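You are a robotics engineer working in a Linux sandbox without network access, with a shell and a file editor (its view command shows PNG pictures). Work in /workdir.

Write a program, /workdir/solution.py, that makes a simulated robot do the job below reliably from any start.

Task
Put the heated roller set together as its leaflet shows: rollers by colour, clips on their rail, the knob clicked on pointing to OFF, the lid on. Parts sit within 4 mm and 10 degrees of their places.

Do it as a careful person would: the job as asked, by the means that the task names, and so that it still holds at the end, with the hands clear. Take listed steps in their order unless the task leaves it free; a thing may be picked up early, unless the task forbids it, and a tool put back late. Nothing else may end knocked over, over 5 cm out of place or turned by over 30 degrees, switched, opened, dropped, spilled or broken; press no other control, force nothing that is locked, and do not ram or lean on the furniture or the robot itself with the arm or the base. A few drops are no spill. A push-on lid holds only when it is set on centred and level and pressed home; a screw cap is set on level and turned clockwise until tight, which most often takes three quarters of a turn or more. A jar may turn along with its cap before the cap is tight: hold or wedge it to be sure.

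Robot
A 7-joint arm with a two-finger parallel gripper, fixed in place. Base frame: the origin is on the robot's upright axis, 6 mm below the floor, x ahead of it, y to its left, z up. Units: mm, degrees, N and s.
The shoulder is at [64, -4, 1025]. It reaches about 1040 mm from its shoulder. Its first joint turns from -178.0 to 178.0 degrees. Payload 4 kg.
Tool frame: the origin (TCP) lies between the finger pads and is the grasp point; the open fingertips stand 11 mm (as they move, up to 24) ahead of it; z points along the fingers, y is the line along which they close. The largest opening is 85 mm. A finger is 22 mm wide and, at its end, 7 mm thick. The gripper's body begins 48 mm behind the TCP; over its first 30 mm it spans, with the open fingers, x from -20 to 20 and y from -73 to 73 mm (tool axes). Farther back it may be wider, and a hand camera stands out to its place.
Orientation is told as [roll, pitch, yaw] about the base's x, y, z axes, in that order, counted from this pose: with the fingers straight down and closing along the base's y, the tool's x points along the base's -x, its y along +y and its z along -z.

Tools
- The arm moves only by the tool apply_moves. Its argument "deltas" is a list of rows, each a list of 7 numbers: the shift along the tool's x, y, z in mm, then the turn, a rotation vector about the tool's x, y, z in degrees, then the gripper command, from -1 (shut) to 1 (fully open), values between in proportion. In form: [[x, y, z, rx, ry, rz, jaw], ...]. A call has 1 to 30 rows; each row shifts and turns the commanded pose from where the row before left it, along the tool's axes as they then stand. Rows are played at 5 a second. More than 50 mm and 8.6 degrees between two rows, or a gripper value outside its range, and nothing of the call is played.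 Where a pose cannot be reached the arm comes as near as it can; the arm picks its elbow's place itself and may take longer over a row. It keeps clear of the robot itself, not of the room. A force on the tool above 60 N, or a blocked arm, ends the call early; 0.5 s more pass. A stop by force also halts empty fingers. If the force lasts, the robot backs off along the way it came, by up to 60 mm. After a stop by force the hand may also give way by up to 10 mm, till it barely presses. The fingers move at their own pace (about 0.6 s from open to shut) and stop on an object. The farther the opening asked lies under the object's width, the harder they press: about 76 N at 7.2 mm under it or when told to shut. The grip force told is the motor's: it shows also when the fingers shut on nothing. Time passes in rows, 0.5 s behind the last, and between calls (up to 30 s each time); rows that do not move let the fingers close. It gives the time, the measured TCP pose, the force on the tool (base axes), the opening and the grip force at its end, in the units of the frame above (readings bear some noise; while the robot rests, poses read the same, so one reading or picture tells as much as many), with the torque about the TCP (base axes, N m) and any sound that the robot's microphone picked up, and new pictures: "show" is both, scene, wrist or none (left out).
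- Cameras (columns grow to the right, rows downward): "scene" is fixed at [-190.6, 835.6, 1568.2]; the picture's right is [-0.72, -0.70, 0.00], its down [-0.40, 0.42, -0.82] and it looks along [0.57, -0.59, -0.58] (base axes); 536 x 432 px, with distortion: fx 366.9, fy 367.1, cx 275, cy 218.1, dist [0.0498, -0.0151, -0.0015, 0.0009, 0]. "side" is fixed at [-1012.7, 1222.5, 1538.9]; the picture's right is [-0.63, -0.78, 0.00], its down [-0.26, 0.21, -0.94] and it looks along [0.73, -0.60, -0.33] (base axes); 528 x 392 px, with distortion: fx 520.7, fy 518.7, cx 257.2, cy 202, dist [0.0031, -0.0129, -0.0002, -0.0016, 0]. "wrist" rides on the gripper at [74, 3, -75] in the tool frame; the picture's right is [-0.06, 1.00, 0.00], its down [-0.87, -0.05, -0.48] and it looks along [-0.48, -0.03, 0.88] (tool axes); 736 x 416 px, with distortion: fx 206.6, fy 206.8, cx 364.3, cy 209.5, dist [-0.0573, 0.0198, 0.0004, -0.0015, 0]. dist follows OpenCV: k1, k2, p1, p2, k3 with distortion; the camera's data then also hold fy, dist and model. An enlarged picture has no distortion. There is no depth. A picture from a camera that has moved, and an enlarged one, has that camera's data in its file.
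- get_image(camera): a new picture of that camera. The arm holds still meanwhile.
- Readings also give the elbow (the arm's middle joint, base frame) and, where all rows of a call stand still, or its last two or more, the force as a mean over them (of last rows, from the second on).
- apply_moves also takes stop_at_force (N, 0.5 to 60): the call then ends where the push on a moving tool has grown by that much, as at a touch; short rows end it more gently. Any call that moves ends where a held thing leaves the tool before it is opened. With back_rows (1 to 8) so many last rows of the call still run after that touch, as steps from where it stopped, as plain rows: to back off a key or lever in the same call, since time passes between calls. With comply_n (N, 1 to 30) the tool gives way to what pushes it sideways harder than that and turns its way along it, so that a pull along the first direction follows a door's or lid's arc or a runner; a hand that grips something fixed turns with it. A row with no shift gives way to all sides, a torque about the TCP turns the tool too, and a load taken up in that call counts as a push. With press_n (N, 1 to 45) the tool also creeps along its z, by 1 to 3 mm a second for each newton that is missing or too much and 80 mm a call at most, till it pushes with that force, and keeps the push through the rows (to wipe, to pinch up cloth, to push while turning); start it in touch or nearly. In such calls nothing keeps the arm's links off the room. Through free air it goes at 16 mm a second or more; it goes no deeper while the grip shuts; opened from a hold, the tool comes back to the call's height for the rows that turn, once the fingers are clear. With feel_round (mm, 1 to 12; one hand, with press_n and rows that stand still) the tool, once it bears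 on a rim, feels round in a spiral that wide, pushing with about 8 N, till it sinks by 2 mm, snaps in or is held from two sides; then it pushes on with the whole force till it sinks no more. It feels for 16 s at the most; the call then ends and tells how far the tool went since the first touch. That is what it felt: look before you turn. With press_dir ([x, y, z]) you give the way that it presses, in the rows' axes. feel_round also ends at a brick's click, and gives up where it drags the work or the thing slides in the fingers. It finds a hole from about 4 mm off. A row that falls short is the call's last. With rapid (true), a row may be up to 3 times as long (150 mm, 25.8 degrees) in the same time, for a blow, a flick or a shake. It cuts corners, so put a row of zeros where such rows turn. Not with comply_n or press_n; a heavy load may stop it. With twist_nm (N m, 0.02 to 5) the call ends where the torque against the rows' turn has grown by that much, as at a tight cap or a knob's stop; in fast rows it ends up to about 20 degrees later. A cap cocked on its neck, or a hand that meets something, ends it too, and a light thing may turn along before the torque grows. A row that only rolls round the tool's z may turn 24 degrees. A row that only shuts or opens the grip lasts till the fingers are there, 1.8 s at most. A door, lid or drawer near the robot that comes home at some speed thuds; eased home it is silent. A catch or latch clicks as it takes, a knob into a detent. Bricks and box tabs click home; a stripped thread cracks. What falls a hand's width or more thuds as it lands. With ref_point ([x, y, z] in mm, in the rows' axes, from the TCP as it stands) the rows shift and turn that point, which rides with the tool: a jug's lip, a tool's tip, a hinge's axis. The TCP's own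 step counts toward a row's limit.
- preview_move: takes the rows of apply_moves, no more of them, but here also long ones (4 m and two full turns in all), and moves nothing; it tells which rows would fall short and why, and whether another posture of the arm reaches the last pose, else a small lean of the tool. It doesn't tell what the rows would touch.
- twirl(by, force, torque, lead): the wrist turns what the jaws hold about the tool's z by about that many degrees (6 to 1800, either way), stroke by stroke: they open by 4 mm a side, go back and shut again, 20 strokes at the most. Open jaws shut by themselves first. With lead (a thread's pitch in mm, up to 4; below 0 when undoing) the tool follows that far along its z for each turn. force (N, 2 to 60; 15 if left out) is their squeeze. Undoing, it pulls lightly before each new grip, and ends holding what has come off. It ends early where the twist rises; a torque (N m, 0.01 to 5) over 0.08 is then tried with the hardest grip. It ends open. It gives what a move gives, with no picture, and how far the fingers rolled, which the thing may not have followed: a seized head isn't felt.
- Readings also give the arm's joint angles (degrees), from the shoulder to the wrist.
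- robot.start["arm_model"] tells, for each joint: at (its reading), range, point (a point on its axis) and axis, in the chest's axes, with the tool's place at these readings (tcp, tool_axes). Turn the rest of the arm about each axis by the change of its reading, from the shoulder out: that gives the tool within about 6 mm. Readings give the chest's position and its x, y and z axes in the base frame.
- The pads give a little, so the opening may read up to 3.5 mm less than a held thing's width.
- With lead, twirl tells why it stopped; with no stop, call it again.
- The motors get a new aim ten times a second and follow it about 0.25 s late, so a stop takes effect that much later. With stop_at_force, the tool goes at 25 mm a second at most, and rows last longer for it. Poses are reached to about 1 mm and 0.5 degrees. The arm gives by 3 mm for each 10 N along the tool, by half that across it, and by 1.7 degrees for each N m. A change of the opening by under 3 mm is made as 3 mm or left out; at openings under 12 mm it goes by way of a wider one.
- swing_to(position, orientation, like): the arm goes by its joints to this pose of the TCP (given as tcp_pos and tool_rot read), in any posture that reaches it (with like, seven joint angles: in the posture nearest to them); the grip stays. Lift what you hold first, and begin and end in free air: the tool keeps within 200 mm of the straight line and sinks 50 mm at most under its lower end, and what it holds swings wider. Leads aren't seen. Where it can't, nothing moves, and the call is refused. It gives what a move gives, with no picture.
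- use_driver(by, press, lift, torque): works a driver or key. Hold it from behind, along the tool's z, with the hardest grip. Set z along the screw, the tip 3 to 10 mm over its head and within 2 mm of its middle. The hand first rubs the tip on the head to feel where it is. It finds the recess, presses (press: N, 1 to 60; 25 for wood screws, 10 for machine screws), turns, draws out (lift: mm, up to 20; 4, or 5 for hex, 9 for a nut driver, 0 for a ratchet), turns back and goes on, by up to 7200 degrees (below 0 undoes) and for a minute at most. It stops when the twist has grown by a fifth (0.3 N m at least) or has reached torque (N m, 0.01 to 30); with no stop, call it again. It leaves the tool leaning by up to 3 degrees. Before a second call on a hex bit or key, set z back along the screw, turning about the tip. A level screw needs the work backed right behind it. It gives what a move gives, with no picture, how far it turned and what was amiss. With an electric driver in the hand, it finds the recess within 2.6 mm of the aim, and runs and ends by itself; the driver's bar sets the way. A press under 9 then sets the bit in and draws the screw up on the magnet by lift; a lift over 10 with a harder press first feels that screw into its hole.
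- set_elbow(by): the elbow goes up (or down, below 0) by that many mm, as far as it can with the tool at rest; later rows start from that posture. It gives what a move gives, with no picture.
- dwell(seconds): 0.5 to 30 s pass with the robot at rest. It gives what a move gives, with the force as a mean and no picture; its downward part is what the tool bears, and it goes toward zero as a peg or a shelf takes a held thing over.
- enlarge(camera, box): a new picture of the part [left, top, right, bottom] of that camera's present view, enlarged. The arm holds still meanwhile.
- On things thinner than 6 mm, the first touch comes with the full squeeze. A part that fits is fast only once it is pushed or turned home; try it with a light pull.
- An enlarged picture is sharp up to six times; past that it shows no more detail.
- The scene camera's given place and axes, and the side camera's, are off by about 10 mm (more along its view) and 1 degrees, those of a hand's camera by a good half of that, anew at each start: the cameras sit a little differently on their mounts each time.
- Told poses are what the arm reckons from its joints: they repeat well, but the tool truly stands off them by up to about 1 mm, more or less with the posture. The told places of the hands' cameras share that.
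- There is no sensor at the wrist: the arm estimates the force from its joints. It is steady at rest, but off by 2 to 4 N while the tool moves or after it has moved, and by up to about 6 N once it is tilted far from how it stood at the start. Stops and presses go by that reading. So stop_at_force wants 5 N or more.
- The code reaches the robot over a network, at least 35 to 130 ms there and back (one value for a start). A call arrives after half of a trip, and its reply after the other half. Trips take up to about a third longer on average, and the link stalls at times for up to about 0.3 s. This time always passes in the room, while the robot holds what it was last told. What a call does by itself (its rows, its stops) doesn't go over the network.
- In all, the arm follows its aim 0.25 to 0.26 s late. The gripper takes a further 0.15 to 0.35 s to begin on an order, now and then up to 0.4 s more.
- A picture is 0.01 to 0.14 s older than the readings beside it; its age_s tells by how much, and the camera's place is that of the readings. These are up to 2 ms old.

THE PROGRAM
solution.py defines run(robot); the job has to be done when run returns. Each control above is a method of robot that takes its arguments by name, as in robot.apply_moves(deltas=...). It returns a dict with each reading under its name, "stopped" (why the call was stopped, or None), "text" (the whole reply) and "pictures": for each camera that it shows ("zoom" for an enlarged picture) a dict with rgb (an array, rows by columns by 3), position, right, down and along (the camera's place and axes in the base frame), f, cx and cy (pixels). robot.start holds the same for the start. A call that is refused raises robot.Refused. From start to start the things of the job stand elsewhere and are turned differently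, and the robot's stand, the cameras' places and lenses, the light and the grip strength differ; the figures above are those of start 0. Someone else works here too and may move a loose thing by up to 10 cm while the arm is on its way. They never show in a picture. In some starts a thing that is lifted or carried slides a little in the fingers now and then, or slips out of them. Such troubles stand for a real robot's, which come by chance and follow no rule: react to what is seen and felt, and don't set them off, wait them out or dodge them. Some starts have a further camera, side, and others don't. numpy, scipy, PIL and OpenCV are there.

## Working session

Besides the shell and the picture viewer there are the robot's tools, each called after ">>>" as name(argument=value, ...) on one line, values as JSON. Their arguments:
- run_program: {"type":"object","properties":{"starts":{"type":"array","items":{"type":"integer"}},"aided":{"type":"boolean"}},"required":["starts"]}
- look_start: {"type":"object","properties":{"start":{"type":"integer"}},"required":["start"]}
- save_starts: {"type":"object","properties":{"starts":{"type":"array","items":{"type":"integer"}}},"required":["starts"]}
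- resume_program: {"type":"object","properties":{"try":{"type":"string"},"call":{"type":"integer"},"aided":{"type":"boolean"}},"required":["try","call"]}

Start 0 reads:
clock: 0.0
tcp_pos: [543.6, 10.5, 1002.5]
tool_rot: [0.0, -0.1, 0.1]
wrist_force: [0.0, 0.0, 0.1]
torque: [0.01, -0.01, 0.0]
grip_width: 85.2
grip_force: 0.1
joint angles: [42.0, 43.1, 79.1, 82.9, -42.2, 87.8, -144.7]
elbow: [284.0, 187.1, 1328.0]
chest position: [0.1, 0.0, 1024.8]
chest axes: [[1.0, -0.0002, 0.0], [0.0002, 1.0, 0.0], [0.0, 0.0, 1.0]]
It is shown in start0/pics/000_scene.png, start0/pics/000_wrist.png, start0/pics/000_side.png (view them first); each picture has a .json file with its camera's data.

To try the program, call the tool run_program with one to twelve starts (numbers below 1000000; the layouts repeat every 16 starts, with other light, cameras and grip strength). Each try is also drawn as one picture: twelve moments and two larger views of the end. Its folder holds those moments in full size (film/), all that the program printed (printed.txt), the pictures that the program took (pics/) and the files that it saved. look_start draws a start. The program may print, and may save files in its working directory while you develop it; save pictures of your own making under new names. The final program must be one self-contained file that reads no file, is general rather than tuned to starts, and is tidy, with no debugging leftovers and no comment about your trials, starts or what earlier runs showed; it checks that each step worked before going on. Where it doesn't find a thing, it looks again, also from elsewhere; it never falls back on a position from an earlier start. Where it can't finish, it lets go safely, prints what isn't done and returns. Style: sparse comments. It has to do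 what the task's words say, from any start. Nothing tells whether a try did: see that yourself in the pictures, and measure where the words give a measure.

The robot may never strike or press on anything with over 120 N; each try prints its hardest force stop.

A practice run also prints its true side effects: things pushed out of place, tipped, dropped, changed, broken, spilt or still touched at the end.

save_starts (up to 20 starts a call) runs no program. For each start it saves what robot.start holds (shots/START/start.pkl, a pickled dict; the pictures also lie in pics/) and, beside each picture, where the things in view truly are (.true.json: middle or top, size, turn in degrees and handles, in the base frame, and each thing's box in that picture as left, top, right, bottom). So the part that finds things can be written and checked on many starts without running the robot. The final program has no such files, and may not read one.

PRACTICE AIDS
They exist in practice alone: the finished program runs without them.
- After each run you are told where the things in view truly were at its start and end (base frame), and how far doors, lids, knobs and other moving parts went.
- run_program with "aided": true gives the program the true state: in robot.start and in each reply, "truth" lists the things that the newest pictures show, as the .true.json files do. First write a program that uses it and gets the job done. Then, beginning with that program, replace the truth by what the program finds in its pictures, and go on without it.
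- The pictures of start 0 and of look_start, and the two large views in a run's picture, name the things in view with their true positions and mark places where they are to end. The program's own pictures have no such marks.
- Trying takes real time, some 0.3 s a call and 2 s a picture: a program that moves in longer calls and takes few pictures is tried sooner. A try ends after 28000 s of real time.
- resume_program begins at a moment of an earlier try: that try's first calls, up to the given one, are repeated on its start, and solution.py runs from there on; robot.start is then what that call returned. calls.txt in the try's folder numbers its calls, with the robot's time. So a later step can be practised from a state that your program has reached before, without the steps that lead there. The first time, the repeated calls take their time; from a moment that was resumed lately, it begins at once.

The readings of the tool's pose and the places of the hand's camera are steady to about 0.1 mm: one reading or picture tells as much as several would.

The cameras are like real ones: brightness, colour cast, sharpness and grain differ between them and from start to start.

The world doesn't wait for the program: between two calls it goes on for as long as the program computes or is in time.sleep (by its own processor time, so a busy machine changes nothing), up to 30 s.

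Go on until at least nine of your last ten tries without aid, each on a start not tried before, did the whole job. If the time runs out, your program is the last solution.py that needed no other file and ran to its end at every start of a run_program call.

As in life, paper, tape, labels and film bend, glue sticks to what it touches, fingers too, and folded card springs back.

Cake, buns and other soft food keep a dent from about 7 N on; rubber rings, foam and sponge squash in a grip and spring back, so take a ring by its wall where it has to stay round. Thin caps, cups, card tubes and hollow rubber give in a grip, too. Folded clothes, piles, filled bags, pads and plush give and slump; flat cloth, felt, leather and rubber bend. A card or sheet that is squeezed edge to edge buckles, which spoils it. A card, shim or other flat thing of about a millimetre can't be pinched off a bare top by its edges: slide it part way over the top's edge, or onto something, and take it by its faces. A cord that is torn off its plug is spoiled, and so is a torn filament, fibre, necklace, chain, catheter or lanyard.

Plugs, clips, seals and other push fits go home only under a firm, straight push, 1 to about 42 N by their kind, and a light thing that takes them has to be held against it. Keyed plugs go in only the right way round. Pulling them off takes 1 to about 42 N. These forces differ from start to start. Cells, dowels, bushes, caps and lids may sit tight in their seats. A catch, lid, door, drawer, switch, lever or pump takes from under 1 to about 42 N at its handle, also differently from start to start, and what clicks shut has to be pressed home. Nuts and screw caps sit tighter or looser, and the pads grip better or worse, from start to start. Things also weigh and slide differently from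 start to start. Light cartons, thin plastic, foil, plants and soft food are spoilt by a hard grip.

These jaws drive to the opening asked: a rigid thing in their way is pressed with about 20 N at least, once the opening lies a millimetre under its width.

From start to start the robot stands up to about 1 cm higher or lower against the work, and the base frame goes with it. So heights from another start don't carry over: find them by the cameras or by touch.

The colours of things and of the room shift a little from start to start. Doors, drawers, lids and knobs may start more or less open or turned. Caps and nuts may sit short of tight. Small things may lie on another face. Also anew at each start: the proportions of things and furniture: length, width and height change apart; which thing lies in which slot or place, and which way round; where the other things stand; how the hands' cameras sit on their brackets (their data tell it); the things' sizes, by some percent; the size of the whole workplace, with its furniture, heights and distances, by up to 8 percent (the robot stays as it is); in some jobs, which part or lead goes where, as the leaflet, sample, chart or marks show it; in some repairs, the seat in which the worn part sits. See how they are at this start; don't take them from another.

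```bash
cd /workdir; ls -laR . | head -50; cat start0/pics/*.json; nproc; free -g
```

```text
.:
total 16
drwxr-xr-x  4 agent agent 4096 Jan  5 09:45 .
drwxr-xr-x 22 root  root  4096 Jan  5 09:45 ..
drwxr-xr-x  2 agent agent 4096 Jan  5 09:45 pics
drwxr-xr-x  3 agent agent 4096 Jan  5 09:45 start0

./pics:
total 8
drwxr-xr-x 2 agent agent 4096 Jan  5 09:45 .
drwxr-xr-x 4 agent agent 4096 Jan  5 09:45 ..

./start0:
total 12
drwxr-xr-x 3 agent agent 4096 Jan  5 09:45 .
drwxr-xr-x 4 agent agent 4096 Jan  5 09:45 ..
drwxr-xr-x 2 agent agent 4096 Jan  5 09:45 pics

./start0/pics:
total 1016
drwxr-xr-x 2 agent agent   4096 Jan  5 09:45 .
drwxr-xr-x 3 agent agent   4096 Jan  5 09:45 ..
-rw-r--r-- 1 agent agent    277 Jan  1  1970 000_scene.json
-rw-r--r-- 1 agent agent 329836 Jan  1  1970 000_scene.png
-rw-r--r-- 1 agent agent    280 Jan  1  1970 000_side.json
-rw-r--r-- 1 agent agent 284451 Jan  1  1970 000_side.png
-rw-r--r-- 1 agent agent    275 Jan  1  1970 000_wrist.json
-rw-r--r-- 1 agent agent 400774 Jan  1  1970 000_wrist.png
{"position": [-190.6, 835.6, 1568.2], "right": [-0.7188, -0.6953, 0.0], "down": [-0.4027, 0.4163, -0.8152], "along": [0.5668, -0.5859, -0.5792], "f": 366.9, "cx": 275.0, "cy": 218.1, "fy": 367.1, "dist": [0.0498, -0.0151, -0.0015, 0.0009, 0], "model": "radial", "age_s": 0.032}{"position": [-1012.7, 1222.5, 1538.9], "right": [-0.6308, -0.7759, 0.0], "down": [-0.2563, 0.2084, -0.9439], "along": [0.7324, -0.5954, -0.3303], "f": 520.7, "cx": 257.2, "cy": 202.0, "fy": 518.7, "dist": [0.0031, -0.0129, -0.0002, -0.0016, 0], "model": "radial", "age_s": 0.051}{"position": [468.9, 12.8, 1076.7], "right": [0.0571, 0.9984, 0.0035], "down": [0.8737, -0.0517, 0.4839], "along": [0.4833, -0.0246, -0.8751], "f": 206.6, "cx": 364.3, "cy": 209.5, "fy": 206.8, "dist":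 [-0.0573, 0.0198, 0.0004, -0.0015, 0], "model": "radial", "age_s": 0.024}2
               total        used        free      shared  buff/cache   available
Mem:               3           0           3           0           0           3
Swap:              0           0           0
```

View /workdir/start0/pics/000_scene.png

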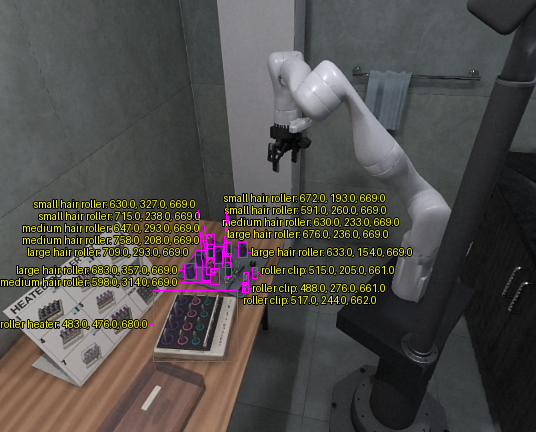

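View /workdir/start0/pics/000_wrist.png

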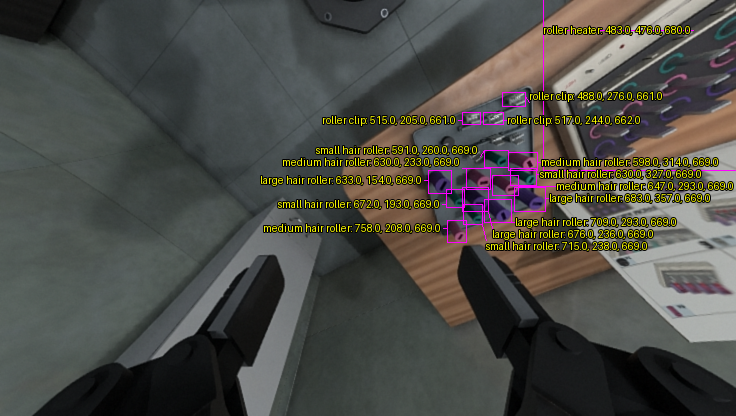

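View /workdir/start0/pics/000_side.png

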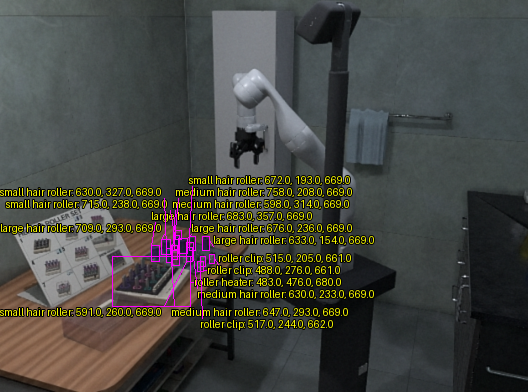

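>>> save_starts(starts=[0,1,2,3,4,5,6,7,8,9,10,11,12,13,14,15])

```text
shots/0: start.pkl, pics/000_scene.true.json, pics/000_wrist.true.json, pics/000_side.true.json
shots/1: start.pkl, pics/000_scene.true.json, pics/000_wrist.true.json, pics/000_side.true.json
shots/2: start.pkl, pics/000_scene.true.json, pics/000_wrist.true.json, pics/000_side.true.json
shots/3: start.pkl, pics/000_scene.true.json, pics/000_wrist.true.json, pics/000_side.true.json
shots/4: start.pkl, pics/000_scene.true.json, pics/000_wrist.true.json, pics/000_side.true.json
shots/5: start.pkl, pics/000_scene.true.json, pics/000_wrist.true.json, pics/000_side.true.json
shots/6: start.pkl, pics/000_scene.true.json, pics/000_wrist.true.json, pics/000_side.true.json
shots/7: start.pkl, pics/000_scene.true.json, pics/000_wrist.true.json, pics/000_side.true.json
shots/8: start.pkl, pics/000_scene.true.json, pics/000_wrist.true.json, pics/000_side.true.json
shots/9: start.pkl, pics/000_scene.true.json, pics/000_wrist.true.json, pics/000_side.true.json
shots/10: start.pkl, pics/000_scene.true.json, pics/000_wrist.true.json, pics/000_side.true.json
shots/11: start.pkl, pics/000_scene.true.json, pics/000_wrist.true.json, pics/000_side.true.json
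shots/12: start.pkl, pics/000_scene.true.json, pics/000_wrist.true.json, pics/000_side.true.json
shots/13: start.pkl, pics/000_scene.true.json, pics/000_wrist.true.json, pics/000_side.true.json
shots/14: start.pkl, pics/000_scene.true.json, pics/000_wrist.true.json, pics/000_side.true.json
shots/15: start.pkl, pics/000_scene.true.json, pics/000_wrist.true.json, pics/000_side.true.json
```

```bash
cd /workdir; ls shots/0 shots/0/pics; cat shots/0/pics/000_scene.true.json; echo; python3 -c "
import pickle
d=pickle.load(open('shots/0/start.pkl','rb'))
for k,v in d.items():
    if k=='pictures':
        for c,p in v.items(): print(c,{a:(b if a!='rgb' else b.shape) for a,b in p.items()})
    else: print(k,v)
"; python3 -c "import cv2,scipy,numpy,sys;print(cv2.__version__,scipy.__version__,numpy.__version__,sys.version)"; pip list 2>/dev/null
```

```text
shots/0:
pics
start.pkl

shots/0/pics:
000_scene.json
000_scene.png
000_scene.true.json
000_side.json
000_side.png
000_side.true.json
000_wrist.json
000_wrist.png
000_wrist.true.json
{"time_s": 0.0, "things": [{"name": "roller heater", "centre": [483.0, 476.0, 680.0], "size": [216.0, 201.0, 80.0], "yaw": -52.0, "tilt": 0, "foot_top_z": [640.0, 720.0], "box": [153, 290, 237, 361]}, {"name": "large hair roller", "centre": [709.0, 293.0, 669.0], "size": [31.0, 31.0, 51.0], "yaw": 31.0, "tilt": 0, "foot_top_z": [644.0, 695.0], "box": [195, 250, 206, 267]}, {"name": "large hair roller", "centre": [633.0, 154.0, 669.0], "size": [31.0, 31.0, 51.0], "yaw": 155.0, "tilt": 0, "foot_top_z": [644.0, 695.0], "box": [238, 242, 247, 257]}, {"name": "large hair roller", "centre": [676.0, 236.0, 669.0], "size": [31.0, 31.0, 51.0], "yaw": -96.0, "tilt": 0, "foot_top_z": [644.0, 695.0], "box": [213, 246, 223, 263]}, {"name": "large hair roller",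 "centre": [683.0, 357.0, 669.0], "size": [31.0, 31.0, 51.0], "yaw": 84.0, "tilt": 0, "foot_top_z": [644.0, 695.0], "box": [184, 263, 196, 279]}, {"name": "medium hair roller", "centre": [598.0, 314.0, 669.0], "size": [25.0, 25.0, 51.0], "yaw": -140.0, "tilt": 0, "foot_top_z": [644.0, 695.0], "box": [210, 268, 219, 284]}, {"name": "medium hair roller", "centre": [758.0, 208.0, 669.0], "size": [25.0, 25.0, 51.0], "yaw": 158.0, "tilt": 0, "foot_top_z": [644.0, 695.0], "box": [206, 234, 214, 248]}, {"name": "medium hair roller", "centre": [647.0, 293.0, 669.0], "size": [25.0, 25.0, 51.0], "yaw": 99.0, "tilt": 0, "foot_top_z": [644.0, 695.0], "box": [206, 258, 214, 274]}, {"name": "medium hair roller", "centre": [630.0, 233.0, 669.0], "size": [25.0, 25.0, 51.0], "yaw": 95.0, "tilt": 0, "foot_top_z": [644.0, 695.0], "box": [222, 253, 230, 267]}, {"name": "small hair roller", "centre": [715.0, 238.0, 669.0], "size": [20.0, 20.0, 51.0], "yaw": -98.0, "tilt": 0, "foot_top_z": [644.0, 695.0], "box": [207, 244, 214, 257]}, {"name": "small hair roller", "centre": [591.0, 260.0, 669.0], "size": [20.0, 20.0, 51.0], "yaw": 117.0, "tilt": 0, "foot_top_z": [644.0, 695.0], "box": [225, 262, 231, 276]}, {"name": "small hair roller", "centre": [630.0, 327.0, 669.0], "size": [20.0, 20.0, 51.0], "yaw": -18.0, "tilt": 0, "foot_top_z": [644.0, 695.0], "box": [202, 267, 210, 280]}, {"name": "small hair roller", "centre": [672.0, 193.0, 669.0], "size": [20.0, 20.0, 51.0], "yaw": -106.0, "tilt": 0, "foot_top_z": [644.0, 695.0], "box": [224, 242, 231, 256]}, {"name": "roller clip", "centre": [488.0, 276.0, 661.0], "size": [19.0, 15.0, 34.0], "yaw": 114.0, "tilt": 0, "foot_top_z": [644.0, 678.0], "box": [242, 282, 248, 292]}, {"name": "roller clip", "centre": [517.0, 244.0, 662.0], "size": [19.0, 15.0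, 34.0], "yaw": 109.0, "tilt": 0, "foot_top_z": [645.0, 679.0], "box": [243, 272, 248, 284]}, {"name": "roller clip", "centre": [515.0, 205.0, 661.0], "size": [19.0, 15.0, 34.0], "yaw": 105.0, "tilt": 0, "foot_top_z": [644.0, 678.0], "box": [252, 267, 257, 278]}]}
stopped None
text clock: 0.0
tcp_pos: [543.6, 10.5, 1002.5]
tool_rot: [0.0, -0.1, 0.1]
wrist_force: [0.0, 0.0, 0.1]
torque: [0.01, -0.01, 0.0]
grip_width: 85.2
grip_force: 0.1
joint angles: [42.0, 43.1, 79.1, 82.9, -42.2, 87.8, -144.7]
elbow: [284.0, 187.1, 1328.0]
chest position: [0.1, 0.0, 1024.8]
chest axes: [[1.0, -0.0002, 0.0], [0.0002, 1.0, 0.0], [0.0, 0.0, 1.0]]
clock 0.0
tcp_pos [543.6, 10.5, 1002.5]
tool_rot [0.0, -0.1, 0.1]
wrist_force [0.0, 0.0, 0.1]
torque [0.01, -0.01, 0.0]
grip_width 85.2
grip_force 0.1
joint angles [42.0, 43.1, 79.1, 82.9, -42.2, 87.8, -144.7]
elbow [284.0, 187.1, 1328.0]
chest position [0.1, 0.0, 1024.8]
chest axes [[1.0, -0.0002, 0.0], [0.0002, 1.0, 0.0], [0.0, 0.0, 1.0]]
scene {'position': array([-190.6,  835.6, 1568.2]), 'right': array([-0.7188, -0.6953,  0.    ]), 'down': array([-0.4027,  0.4163, -0.8152]), 'along': array([ 0.5668, -0.5859, -0.5792]), 'f': 366.9, 'cx': 275.0, 'cy': 218.1, 'fy': 367.1, 'dist': array([ 0.0498, -0.0151, -0.0015,  0.0009,  0.    ]), 'model': 'radial', 'age_s': 0.032, 'rgb': (432, 536, 3)}
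wrist {'position': array([ 468.9,   12.8, 1076.7]), 'right': array([0.0571, 0.9984, 0.0035]), 'down': array([ 0.8737, -0.0517,  0.4839]), 'along': array([ 0.4833, -0.0246, -0.8751]), 'f': 206.6, 'cx': 364.3, 'cy': 209.5, 'fy': 206.8, 'dist': array([-0.0573,  0.0198,  0.0004, -0.0015,  0.    ]), 'model': 'radial', 'age_s': 0.024, 'rgb': (416, 736, 3)}
side {'position': array([-1012.7,  1222.5,  1538.9]), 'right': array([-0.6308, -0.7759,  0.    ]), 'down': array([-0.2563,  0.2084, -0.9439]), 'along': array([ 0.7324, -0.5954, -0.3303]), 'f': 520.7, 'cx': 257.2, 'cy': 202.0, 'fy': 518.7, 'dist': array([ 0.0031, -0.0129, -0.0002, -0.0016,  0.    ]), 'model': 'radial', 'age_s': 0.051, 'rgb': (392, 528, 3)}
arm_model {'at': [42.01, 43.07, 79.13, 82.88, -42.15, 87.8, -144.72], 'range': [[-175.0, 175.0], [-126.0, 126.0], [-175.0, 175.0], [2.0, 145.0], [-175.0, 175.0], [-117.0, 117.0], [-175.0, 175.0]], 'point': [[60.0, 0.0, -128.4], [63.6, -4.0, 0.0], [174.6, 87.4, 153.7], [283.9, 187.5, 303.1], [456.7, 71.4, 291.1], [543.4, 10.5, 287.1], [543.6, 10.6, 119.7]], 'axis': [[0.0, 0.0, 1.0], [-0.6693, 0.743, 0.0], [-0.5074, -0.457, -0.7305], [0.4069, 0.6202, -0.6706], [-0.8166, 0.576, 0.0372], [0.5764, 0.8172, 0.0], [-0.0009, 0.0007, 1.0]], 'slides': [False, False, False, False, False, False, False], 'tcp': [543.7, 10.5, -22.4], 'tool_axes': [[-1.0, -0.0014, -0.0009], [-0.0014, 1.0, -0.0007], [0.0009, -0.0007, -1.0]]}
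4.12.0 1.16.1 2.3.5 3.13.15 (main, Aug  5 2026, 12:25:43) [GCC 15.3.0]
```

```bash
cd /workdir; mkdir -p dev; cat > dev/mont.py <<'E'
import cv2,numpy as np,sys
def mont(files,cols,out,scale=1):
    ims=[cv2.imread(f) if isinstance(f,str) else f for f in files]
    ims=[cv2.resize(i,None,fx=scale,fy=scale,interpolation=cv2.INTER_AREA if scale<1 else cv2.INTER_CUBIC) for i in ims]
    h=max(i.shape[0] for i in ims);w=max(i.shape[1] for i in ims)
    rows=(len(ims)+cols-1)//cols
    M=np.zeros((rows*h,cols*w,3),np.uint8)
    for k,i in enumerate(ims):
        M[k//cols*h:k//cols*h+i.shape[0],k%cols*w:k%cols*w+i.shape[1]]=i
    cv2.imwrite(out,M)
if __name__=='__main__':
    mont(sys.argv[4:],int(sys.argv[2]),sys.argv[1],float(sys.argv[3]))
E
python3 dev/mont.py pics/a.png 4 0.9 $(for i in $(seq 0 15); do echo shots/$i/pics/000_scene.png; done)
python3 dev/mont.py pics/b.png 3 0.8 $(for i in $(seq 0 15); do echo shots/$i/pics/000_wrist.png; done)
python3 - <<'E'
import json,pickle
for i in range(16):
    d=pickle.load(open(f'shots/{i}/start.pkl','rb'))
    T={}
    for c in ['scene','wrist','side']:
        for t in json.load(open(f'shots/{i}/pics/000_{c}.true.json'))['things']:
            T[(t['name'],tuple(t['centre']))]=t
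    print(i,d['tcp_pos'],d['tool_rot'],d['joint angles'],d['chest position'],[ (c,p['rgb'].shape,p['f']) for c,p in d['pictures'].items()], d['pictures']['scene']['position'])
    seen={}
    for t in T.values(): seen.setdefault(t['name'],[]).append(t)
    for n,l in seen.items():
        print('   ',n,len(l),l[0]['centre'],l[0]['size'],[t['yaw'] for t in l] if 'hair' not in n else '',set(t['tilt'] for t in l),l[0]['foot_top_z'],{k:v for k,v in l[0].items() if k not in('name','centre','size','yaw','tilt','foot_top_z','box')})
E
```

```text
0 [543.6, 10.5, 1002.5] [0.0, -0.1, 0.1] [42.0, 43.1, 79.1, 82.9, -42.2, 87.8, -144.7] [0.1, 0.0, 1024.8] [('scene', (432, 536, 3), 366.9), ('wrist', (416, 736, 3), 206.6), ('side', (392, 528, 3), 520.7)] [-190.6  835.6 1568.2]
    roller heater 1 [483.0, 476.0, 680.0] [216.0, 201.0, 80.0] [-52.0] {0} [640.0, 720.0] {}
    large hair roller 4 [709.0, 293.0, 669.0] [31.0, 31.0, 51.0]  {0} [644.0, 695.0] {}
    medium hair roller 4 [598.0, 314.0, 669.0] [25.0, 25.0, 51.0]  {0} [644.0, 695.0] {}
    small hair roller 4 [715.0, 238.0, 669.0] [20.0, 20.0, 51.0]  {0} [644.0, 695.0] {}
    roller clip 3 [488.0, 276.0, 661.0] [19.0, 15.0, 34.0] [114.0, 109.0, 105.0] {0} [644.0, 678.0] {}
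1 [563.2, -5.9, 946.4] [0.0, 0.0, 0.0] [-35.7, 50.8, -72.4, 81.8, 48.3, 81.9, 143.3] [0.2, -0.2, 1024.7] [('scene', (432, 536, 3), 591.4), ('wrist', (416, 736, 3), 183.5), ('side', (392, 528, 3), 361.3)] [-1034.7   965.2  1954.2]
    roller heater 1 [306.0, 455.0, 721.0] [230.0, 214.0, 85.0] [-48.0] {0} [678.0, 763.0] {}
    large hair roller 4 [575.0, 325.0, 709.0] [33.0, 33.0, 55.0]  {0} [682.0, 737.0] {}
    medium hair roller 4 [438.0, 287.0, 709.0] [27.0, 27.0, 55.0]  {0} [682.0, 737.0] {}
    small hair roller 4 [588.0, 286.0, 709.0] [21.0, 21.0, 55.0]  {0} [682.0, 737.0] {}
    roller clip 3 [357.0, 255.0, 702.0] [20.0, 16.0, 36.0] [119.0, 114.0, 109.0] {0} [684.0, 720.0] {}
2 [308.5, 379.7, 928.1] [0.0, 0.0, -0.1] [54.1, 26.4, -3.8, 95.2, 2.0, 58.5, 121.5] [0.0, -0.1, 1024.8] [('scene', (432, 536, 3), 384.2), ('wrist', (416, 736, 3), 197.0), ('side', (392, 528, 3), 414.4)] [-430.5  897.4 1225.1]
    roller heater 1 [279.0, 438.0, 698.0] [223.0, 207.0, 82.0] [-56.0] {0} [656.0, 739.0] {}
    large hair roller 4 [502.0, 332.0, 687.0] [32.0, 32.0, 53.0]  {0} [660.0, 713.0] {}
    medium hair roller 4 [369.0, 307.0, 687.0] [26.0, 26.0, 53.0]  {0} [660.0, 713.0] {}
    small hair roller 4 [524.0, 274.0, 687.0] [20.0, 20.0, 53.0]  {0} [660.0, 713.0] {}
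    roller clip 3 [307.0, 246.0, 677.0] [19.0, 15.0, 35.0] [122.0, 124.0, 128.0] {0} [660.0, 695.0] {}
3 [233.2, 396.7, 980.6] [0.1, 0.0, -0.1] [66.0, 20.3, -0.2, 94.0, 0.0, 65.6, 113.7] [-0.1, -0.1, 1024.9] [('scene', (432, 536, 3), 465.8), ('wrist', (416, 736, 3), 224.8), ('side', (392, 528, 3), 423.3)] [-748.   420.4 1884.2]
    roller heater 1 [323.0, 463.0, 723.0] [231.0, 214.0, 85.0] [-42.0] {0} [681.0, 766.0] {}
    large hair roller 4 [579.0, 401.0, 712.0] [33.0, 33.0, 55.0]  {0} [684.0, 739.0] {}
    medium hair roller 4 [443.0, 360.0, 712.0] [27.0, 27.0, 55.0]  {0} [684.0, 739.0] {}
    small hair roller 4 [621.0, 363.0, 712.0] [21.0, 21.0, 55.0]  {0} [684.0, 739.0] {}
    roller clip 3 [367.0, 273.0, 703.0] [20.0, 16.0, 36.0] [150.0, 125.0, 134.0] {0} [685.0, 721.0] {}
4 [473.2, 69.6, 1049.2] [0.0, 0.0, 0.0] [-30.8, 26.6, -62.0, 86.2, 23.6, 81.3, 147.8] [0.1, 0.0, 1024.8] [('scene', (432, 536, 3), 360.2), ('wrist', (416, 736, 3), 211.0), ('side', (392, 528, 3), 425.8)] [ -49.6  431.8 2044.6]
    roller heater 1 [399.0, 584.0, 769.0] [248.0, 230.0, 92.0] [-36.0] {0} [723.0, 815.0] {}
    large hair roller 4 [637.0, 487.0, 757.0] [35.0, 35.0, 59.0]  {0} [727.0, 786.0] {}
    medium hair roller 4 [518.0, 391.0, 757.0] [29.0, 29.0, 59.0]  {0} [727.0, 786.0] {}
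    small hair roller 4 [677.0, 415.0, 757.0] [23.0, 23.0, 59.0]  {0} [727.0, 786.0] {}
    roller clip 3 [448.0, 300.0, 747.0] [22.0, 17.0, 39.0] [140.0, -52.0, 136.0] {0} [727.0, 766.0] {}
5 [275.0, 368.6, 1049.9] [0.1, 0.0, -0.2] [59.1, 16.5, -0.6, 86.1, 0.1, 77.3, 120.1] [0.0, -0.0, 1024.8] [('scene', (432, 536, 3), 437.9), ('wrist', (416, 736, 3), 204.1), ('side', (392, 528, 3), 441.3)] [-984.4  437.6 1267.8]
    roller heater 1 [364.0, 442.0, 733.0] [232.0, 215.0, 86.0] [-24.0] {0} [690.0, 775.0] {}
    large hair roller 4 [582.0, 379.0, 721.0] [33.0, 33.0, 55.0]  {0} [694.0, 749.0] {}
    medium hair roller 4 [469.0, 283.0, 721.0] [27.0, 27.0, 55.0]  {0} [694.0, 749.0] {}
    small hair roller 4 [640.0, 368.0, 721.0] [21.0, 21.0, 55.0]  {0} [694.0, 749.0] {}
    roller clip 3 [430.0, 192.0, 712.0] [20.0, 16.0, 36.0] [139.0, 161.0, 153.0] {0} [694.0, 730.0] {}
6 [458.7, 29.8, 1023.9] [0.1, 0.0, 0.0] [130.2, -41.2, 87.5, 96.1, 41.2, 87.0, 133.8] [0.1, -0.0, 1024.8] [('scene', (432, 536, 3), 477.9), ('wrist', (416, 736, 3), 201.7), ('side', (392, 528, 3), 525.9)] [-728.3  542.4 1863.1]
    roller heater 1 [278.0, 555.0, 783.0] [252.0, 234.0, 93.0] [-37.0] {0} [737.0, 830.0] {}
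    large hair roller 4 [590.0, 468.0, 771.0] [36.0, 36.0, 60.0]  {0} [741.0, 801.0] {}
    medium hair roller 4 [451.0, 399.0, 771.0] [29.0, 29.0, 60.0]  {0} [741.0, 801.0] {}
    small hair roller 4 [623.0, 415.0, 771.0] [23.0, 23.0, 60.0]  {0} [741.0, 801.0] {}
    roller clip 3 [376.0, 357.0, 760.0] [22.0, 17.0, 40.0] [140.0, 139.0, 151.0] {0} [741.0, 780.0] {}
7 [480.9, 252.8, 1034.2] [0.0, 0.0, 0.0] [17.2, 27.6, -22.5, 74.7, 10.4, 79.7, 140.7] [-0.1, 0.0, 1024.7] [('scene', (432, 536, 3), 483.0), ('wrist', (416, 736, 3), 209.8), ('side', (392, 528, 3), 352.6)] [-617.4  836.9 1914.6]
    roller heater 1 [285.0, 492.0, 719.0] [232.0, 216.0, 86.0] [-50.0] {0} [676.0, 762.0] {}
    large hair roller 4 [508.0, 384.0, 707.0] [33.0, 33.0, 55.0]  {0} [680.0, 735.0] {}
    medium hair roller 4 [396.0, 322.0, 707.0] [27.0, 27.0, 55.0]  {0} [680.0, 735.0] {}
    small hair roller 4 [528.0, 338.0, 707.0] [21.0, 21.0, 55.0]  {0} [680.0, 735.0] {}
    roller clip 3 [314.0, 227.0, 698.0] [20.0, 16.0, 36.0] [143.0, 138.0, 138.0] {0} [680.0, 716.0] {}
8 [386.3, 279.0, 986.6] [0.0, 0.0, 0.0] [31.6, 20.2, -12.1, 93.6, 4.5, 66.7, 135.2] [0.1, 0.2, 1024.6] [('scene', (432, 536, 3), 351.9), ('wrist', (416, 736, 3), 211.0), ('side', (392, 528, 3), 425.6)] [-629.8  581.4 1681.6]
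    roller heater 1 [144.0, 606.0, 759.0] [245.0, 227.0, 90.0] [-42.0] {0} [714.0, 805.0] {}
    large hair roller 4 [383.0, 495.0, 747.0] [35.0, 35.0, 58.0]  {0} [718.0, 776.0] {}
    medium hair roller 4 [246.0, 462.0, 747.0] [28.0, 28.0, 58.0]  {0} [718.0, 776.0] {}
    small hair roller 4 [440.0, 450.0, 747.0] [22.0, 22.0, 58.0]  {0} [718.0, 776.0] {}
    roller clip 3 [203.0, 369.0, 737.0] [21.0, 17.0, 38.0] [148.0, 134.0, 151.0] {0} [718.0, 756.0] {}
9 [57.5, 371.8, 1100.0] [0.0, 0.0, 0.0] [89.7, 8.0, -0.5, 87.8, 0.1, 84.1, 89.7] [0.0, -0.0, 1024.8] [('scene', (432, 536, 3), 427.8), ('wrist', (416, 736, 3), 225.0), ('side', (392, 528, 3), 322.4)] [-244.2 1025.3 2057.1]
    roller heater 1 [220.0, 572.0, 785.0] [250.0, 232.0, 92.0] [-41.0] {0} [739.0, 832.0] {}
    large hair roller 4 [482.0, 506.0, 773.0] [36.0, 36.0, 60.0]  {0} [743.0, 803.0] {}
    medium hair roller 4 [364.0, 460.0, 773.0] [29.0, 29.0, 60.0]  {0} [743.0, 803.0] {}
    small hair roller 4 [524.0, 476.0, 773.0] [23.0, 23.0, 60.0]  {0} [743.0, 803.0] {}
    roller clip 3 [300.0, 344.0, 763.0] [22.0, 17.0, 39.0] [154.0, 148.0, 143.0] {0} [743.0, 782.0] {}
10 [368.8, 399.2, 970.2] [0.0, 0.0, 0.1] [52.3, 29.9, 0.4, 80.5, -0.2, 69.6, 128.2] [0.1, 0.1, 1024.7] [('scene', (432, 536, 3), 413.3), ('wrist', (416, 736, 3), 228.7), ('side', (392, 528, 3), 536.4)] [-212.9  963.7 1474.6]
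    roller heater 1 [327.0, 559.0, 710.0] [225.0, 209.0, 83.0] [-49.0] {0} [668.0, 751.0] {}
    large hair roller 4 [570.0, 444.0, 699.0] [32.0, 32.0, 54.0]  {0} [672.0, 726.0] {}
    medium hair roller 4 [437.0, 423.0, 699.0] [26.0, 26.0, 54.0]  {0} [672.0, 726.0] {}
    small hair roller 4 [602.0, 389.0, 699.0] [21.0, 21.0, 54.0]  {0} [672.0, 726.0] {}
    roller clip 3 [365.0, 360.0, 690.0] [20.0, 15.0, 35.0] [129.0, 123.0, 136.0] {0} [672.0, 707.0] {}
11 [539.8, 62.4, 985.7] [0.0, 0.0, 0.0] [-23.5, 36.7, -54.3, 81.9, 29.9, 76.6, 147.7] [-0.0, 0.0, 1024.7] [('scene', (432, 536, 3), 381.0), ('wrist', (416, 736, 3), 233.0), ('side', (392, 528, 3), 428.4)] [-609.1  597.2 1616.7]
    roller heater 1 [169.0, 555.0, 729.0] [233.0, 216.0, 86.0] [-50.0] {0} [686.0, 772.0] {}
    large hair roller 4 [415.0, 425.0, 717.0] [33.0, 33.0, 55.0]  {0} [690.0, 745.0] {}
    medium hair roller 4 [276.0, 387.0, 717.0] [27.0, 27.0, 55.0]  {0} [690.0, 745.0] {}
    small hair roller 4 [481.0, 377.0, 717.0] [21.0, 21.0, 55.0]  {0} [690.0, 745.0] {}
    roller clip 3 [217.0, 296.0, 708.0] [20.0, 16.0, 37.0] [-45.0, 135.0, 143.0] {0} [690.0, 726.0] {}
12 [198.6, 505.8, 904.2] [0.0, 0.0, 0.0] [72.9, 36.3, -2.8, 82.4, 1.9, 61.3, 104.0] [0.1, -0.2, 1024.8] [('scene', (432, 536, 3), 373.7), ('wrist', (416, 736, 3), 220.9), ('side', (392, 528, 3), 508.4)] [-610.9  729.4 1330.5]
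    roller heater 1 [214.0, 638.0, 692.0] [222.0, 206.0, 82.0] [-18.0] {0} [651.0, 733.0] {}
    large hair roller 4 [458.0, 579.0, 681.0] [32.0, 32.0, 53.0]  {0} [654.0, 707.0] {}
    medium hair roller 4 [350.0, 519.0, 681.0] [26.0, 26.0, 53.0]  {0} [654.0, 707.0] {}
    small hair roller 4 [496.0, 528.0, 681.0] [20.0, 20.0, 53.0]  {0} [654.0, 707.0] {}
    roller clip 3 [297.0, 416.0, 672.0] [19.0, 15.0, 35.0] [138.0, 158.0, 131.0] {0} [654.0, 689.0] {}
13 [60.4, 473.7, 1026.8] [0.0, 0.0, 0.0] [93.2, 23.5, 5.2, 80.2, -2.1, 76.4, 92.1] [-0.0, 0.0, 1024.7] [('scene', (432, 536, 3), 561.4), ('wrist', (416, 736, 3), 252.5), ('side', (392, 528, 3), 520.7)] [-1305.    557.1  2044.5]
    roller heater 1 [121.0, 529.0, 716.0] [232.0, 216.0, 86.0] [-30.0] {0} [673.0, 759.0] {}
    large hair roller 4 [379.0, 482.0, 705.0] [33.0, 33.0, 55.0]  {0} [677.0, 732.0] {}
    medium hair roller 4 [265.0, 417.0, 705.0] [27.0, 27.0, 55.0]  {0} [677.0, 732.0] {}
    small hair roller 4 [437.0, 486.0, 705.0] [21.0, 21.0, 55.0]  {0} [677.0, 732.0] {}
    roller clip 3 [248.0, 298.0, 695.0] [20.0, 16.0, 36.0] [170.0, 158.0, 150.0] {0} [677.0, 714.0] {}
14 [531.6, -111.9, 944.9] [0.0, 0.0, 0.0] [14.9, 33.8, 46.2, 88.6, -25.6, 68.6, -144.0] [0.0, -0.1, 1024.7] [('scene', (432, 536, 3), 341.3), ('wrist', (416, 736, 3), 189.8), ('side', (392, 528, 3), 531.1)] [-458.6  443.3 1825.9]
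    roller heater 1 [266.0, 416.0, 711.0] [227.0, 211.0, 84.0] [-39.0] {0} [669.0, 753.0] {}
    large hair roller 4 [519.0, 326.0, 700.0] [32.0, 32.0, 54.0]  {0} [673.0, 727.0] {}
    medium hair roller 4 [410.0, 251.0, 700.0] [26.0, 26.0, 54.0]  {0} [673.0, 727.0] {}
    small hair roller 4 [557.0, 295.0, 700.0] [21.0, 21.0, 54.0]  {0} [673.0, 727.0] {}
    roller clip 3 [365.0, 159.0, 691.0] [20.0, 16.0, 36.0] [153.0, 149.0, 148.0] {0} [673.0, 708.0] {}
15 [541.7, -43.5, 987.3] [0.1, 0.0, 0.1] [19.7, 29.6, 40.3, 84.1, -19.5, 73.4, -157.5] [-0.1, 0.2, 1024.9] [('scene', (432, 536, 3), 472.5), ('wrist', (416, 736, 3), 185.6), ('side', (392, 528, 3), 393.3)] [-500.3  863.5 1893.5]
    roller heater 1 [441.0, 507.0, 737.0] [239.0, 222.0, 88.0] [-64.0] {0} [693.0, 782.0] {}
    large hair roller 4 [686.0, 303.0, 726.0] [34.0, 34.0, 57.0]  {0} [697.0, 754.0] {}
    medium hair roller 4 [524.0, 303.0, 726.0] [28.0, 28.0, 57.0]  {0} [697.0, 754.0] {}
    small hair roller 4 [712.0, 246.0, 726.0] [22.0, 22.0, 57.0]  {0} [697.0, 754.0] {}
    roller clip 3 [446.0, 252.0, 718.0] [21.0, 16.0, 38.0] [118.0, 122.0, 103.0] {0} [699.0, 736.0] {}
```

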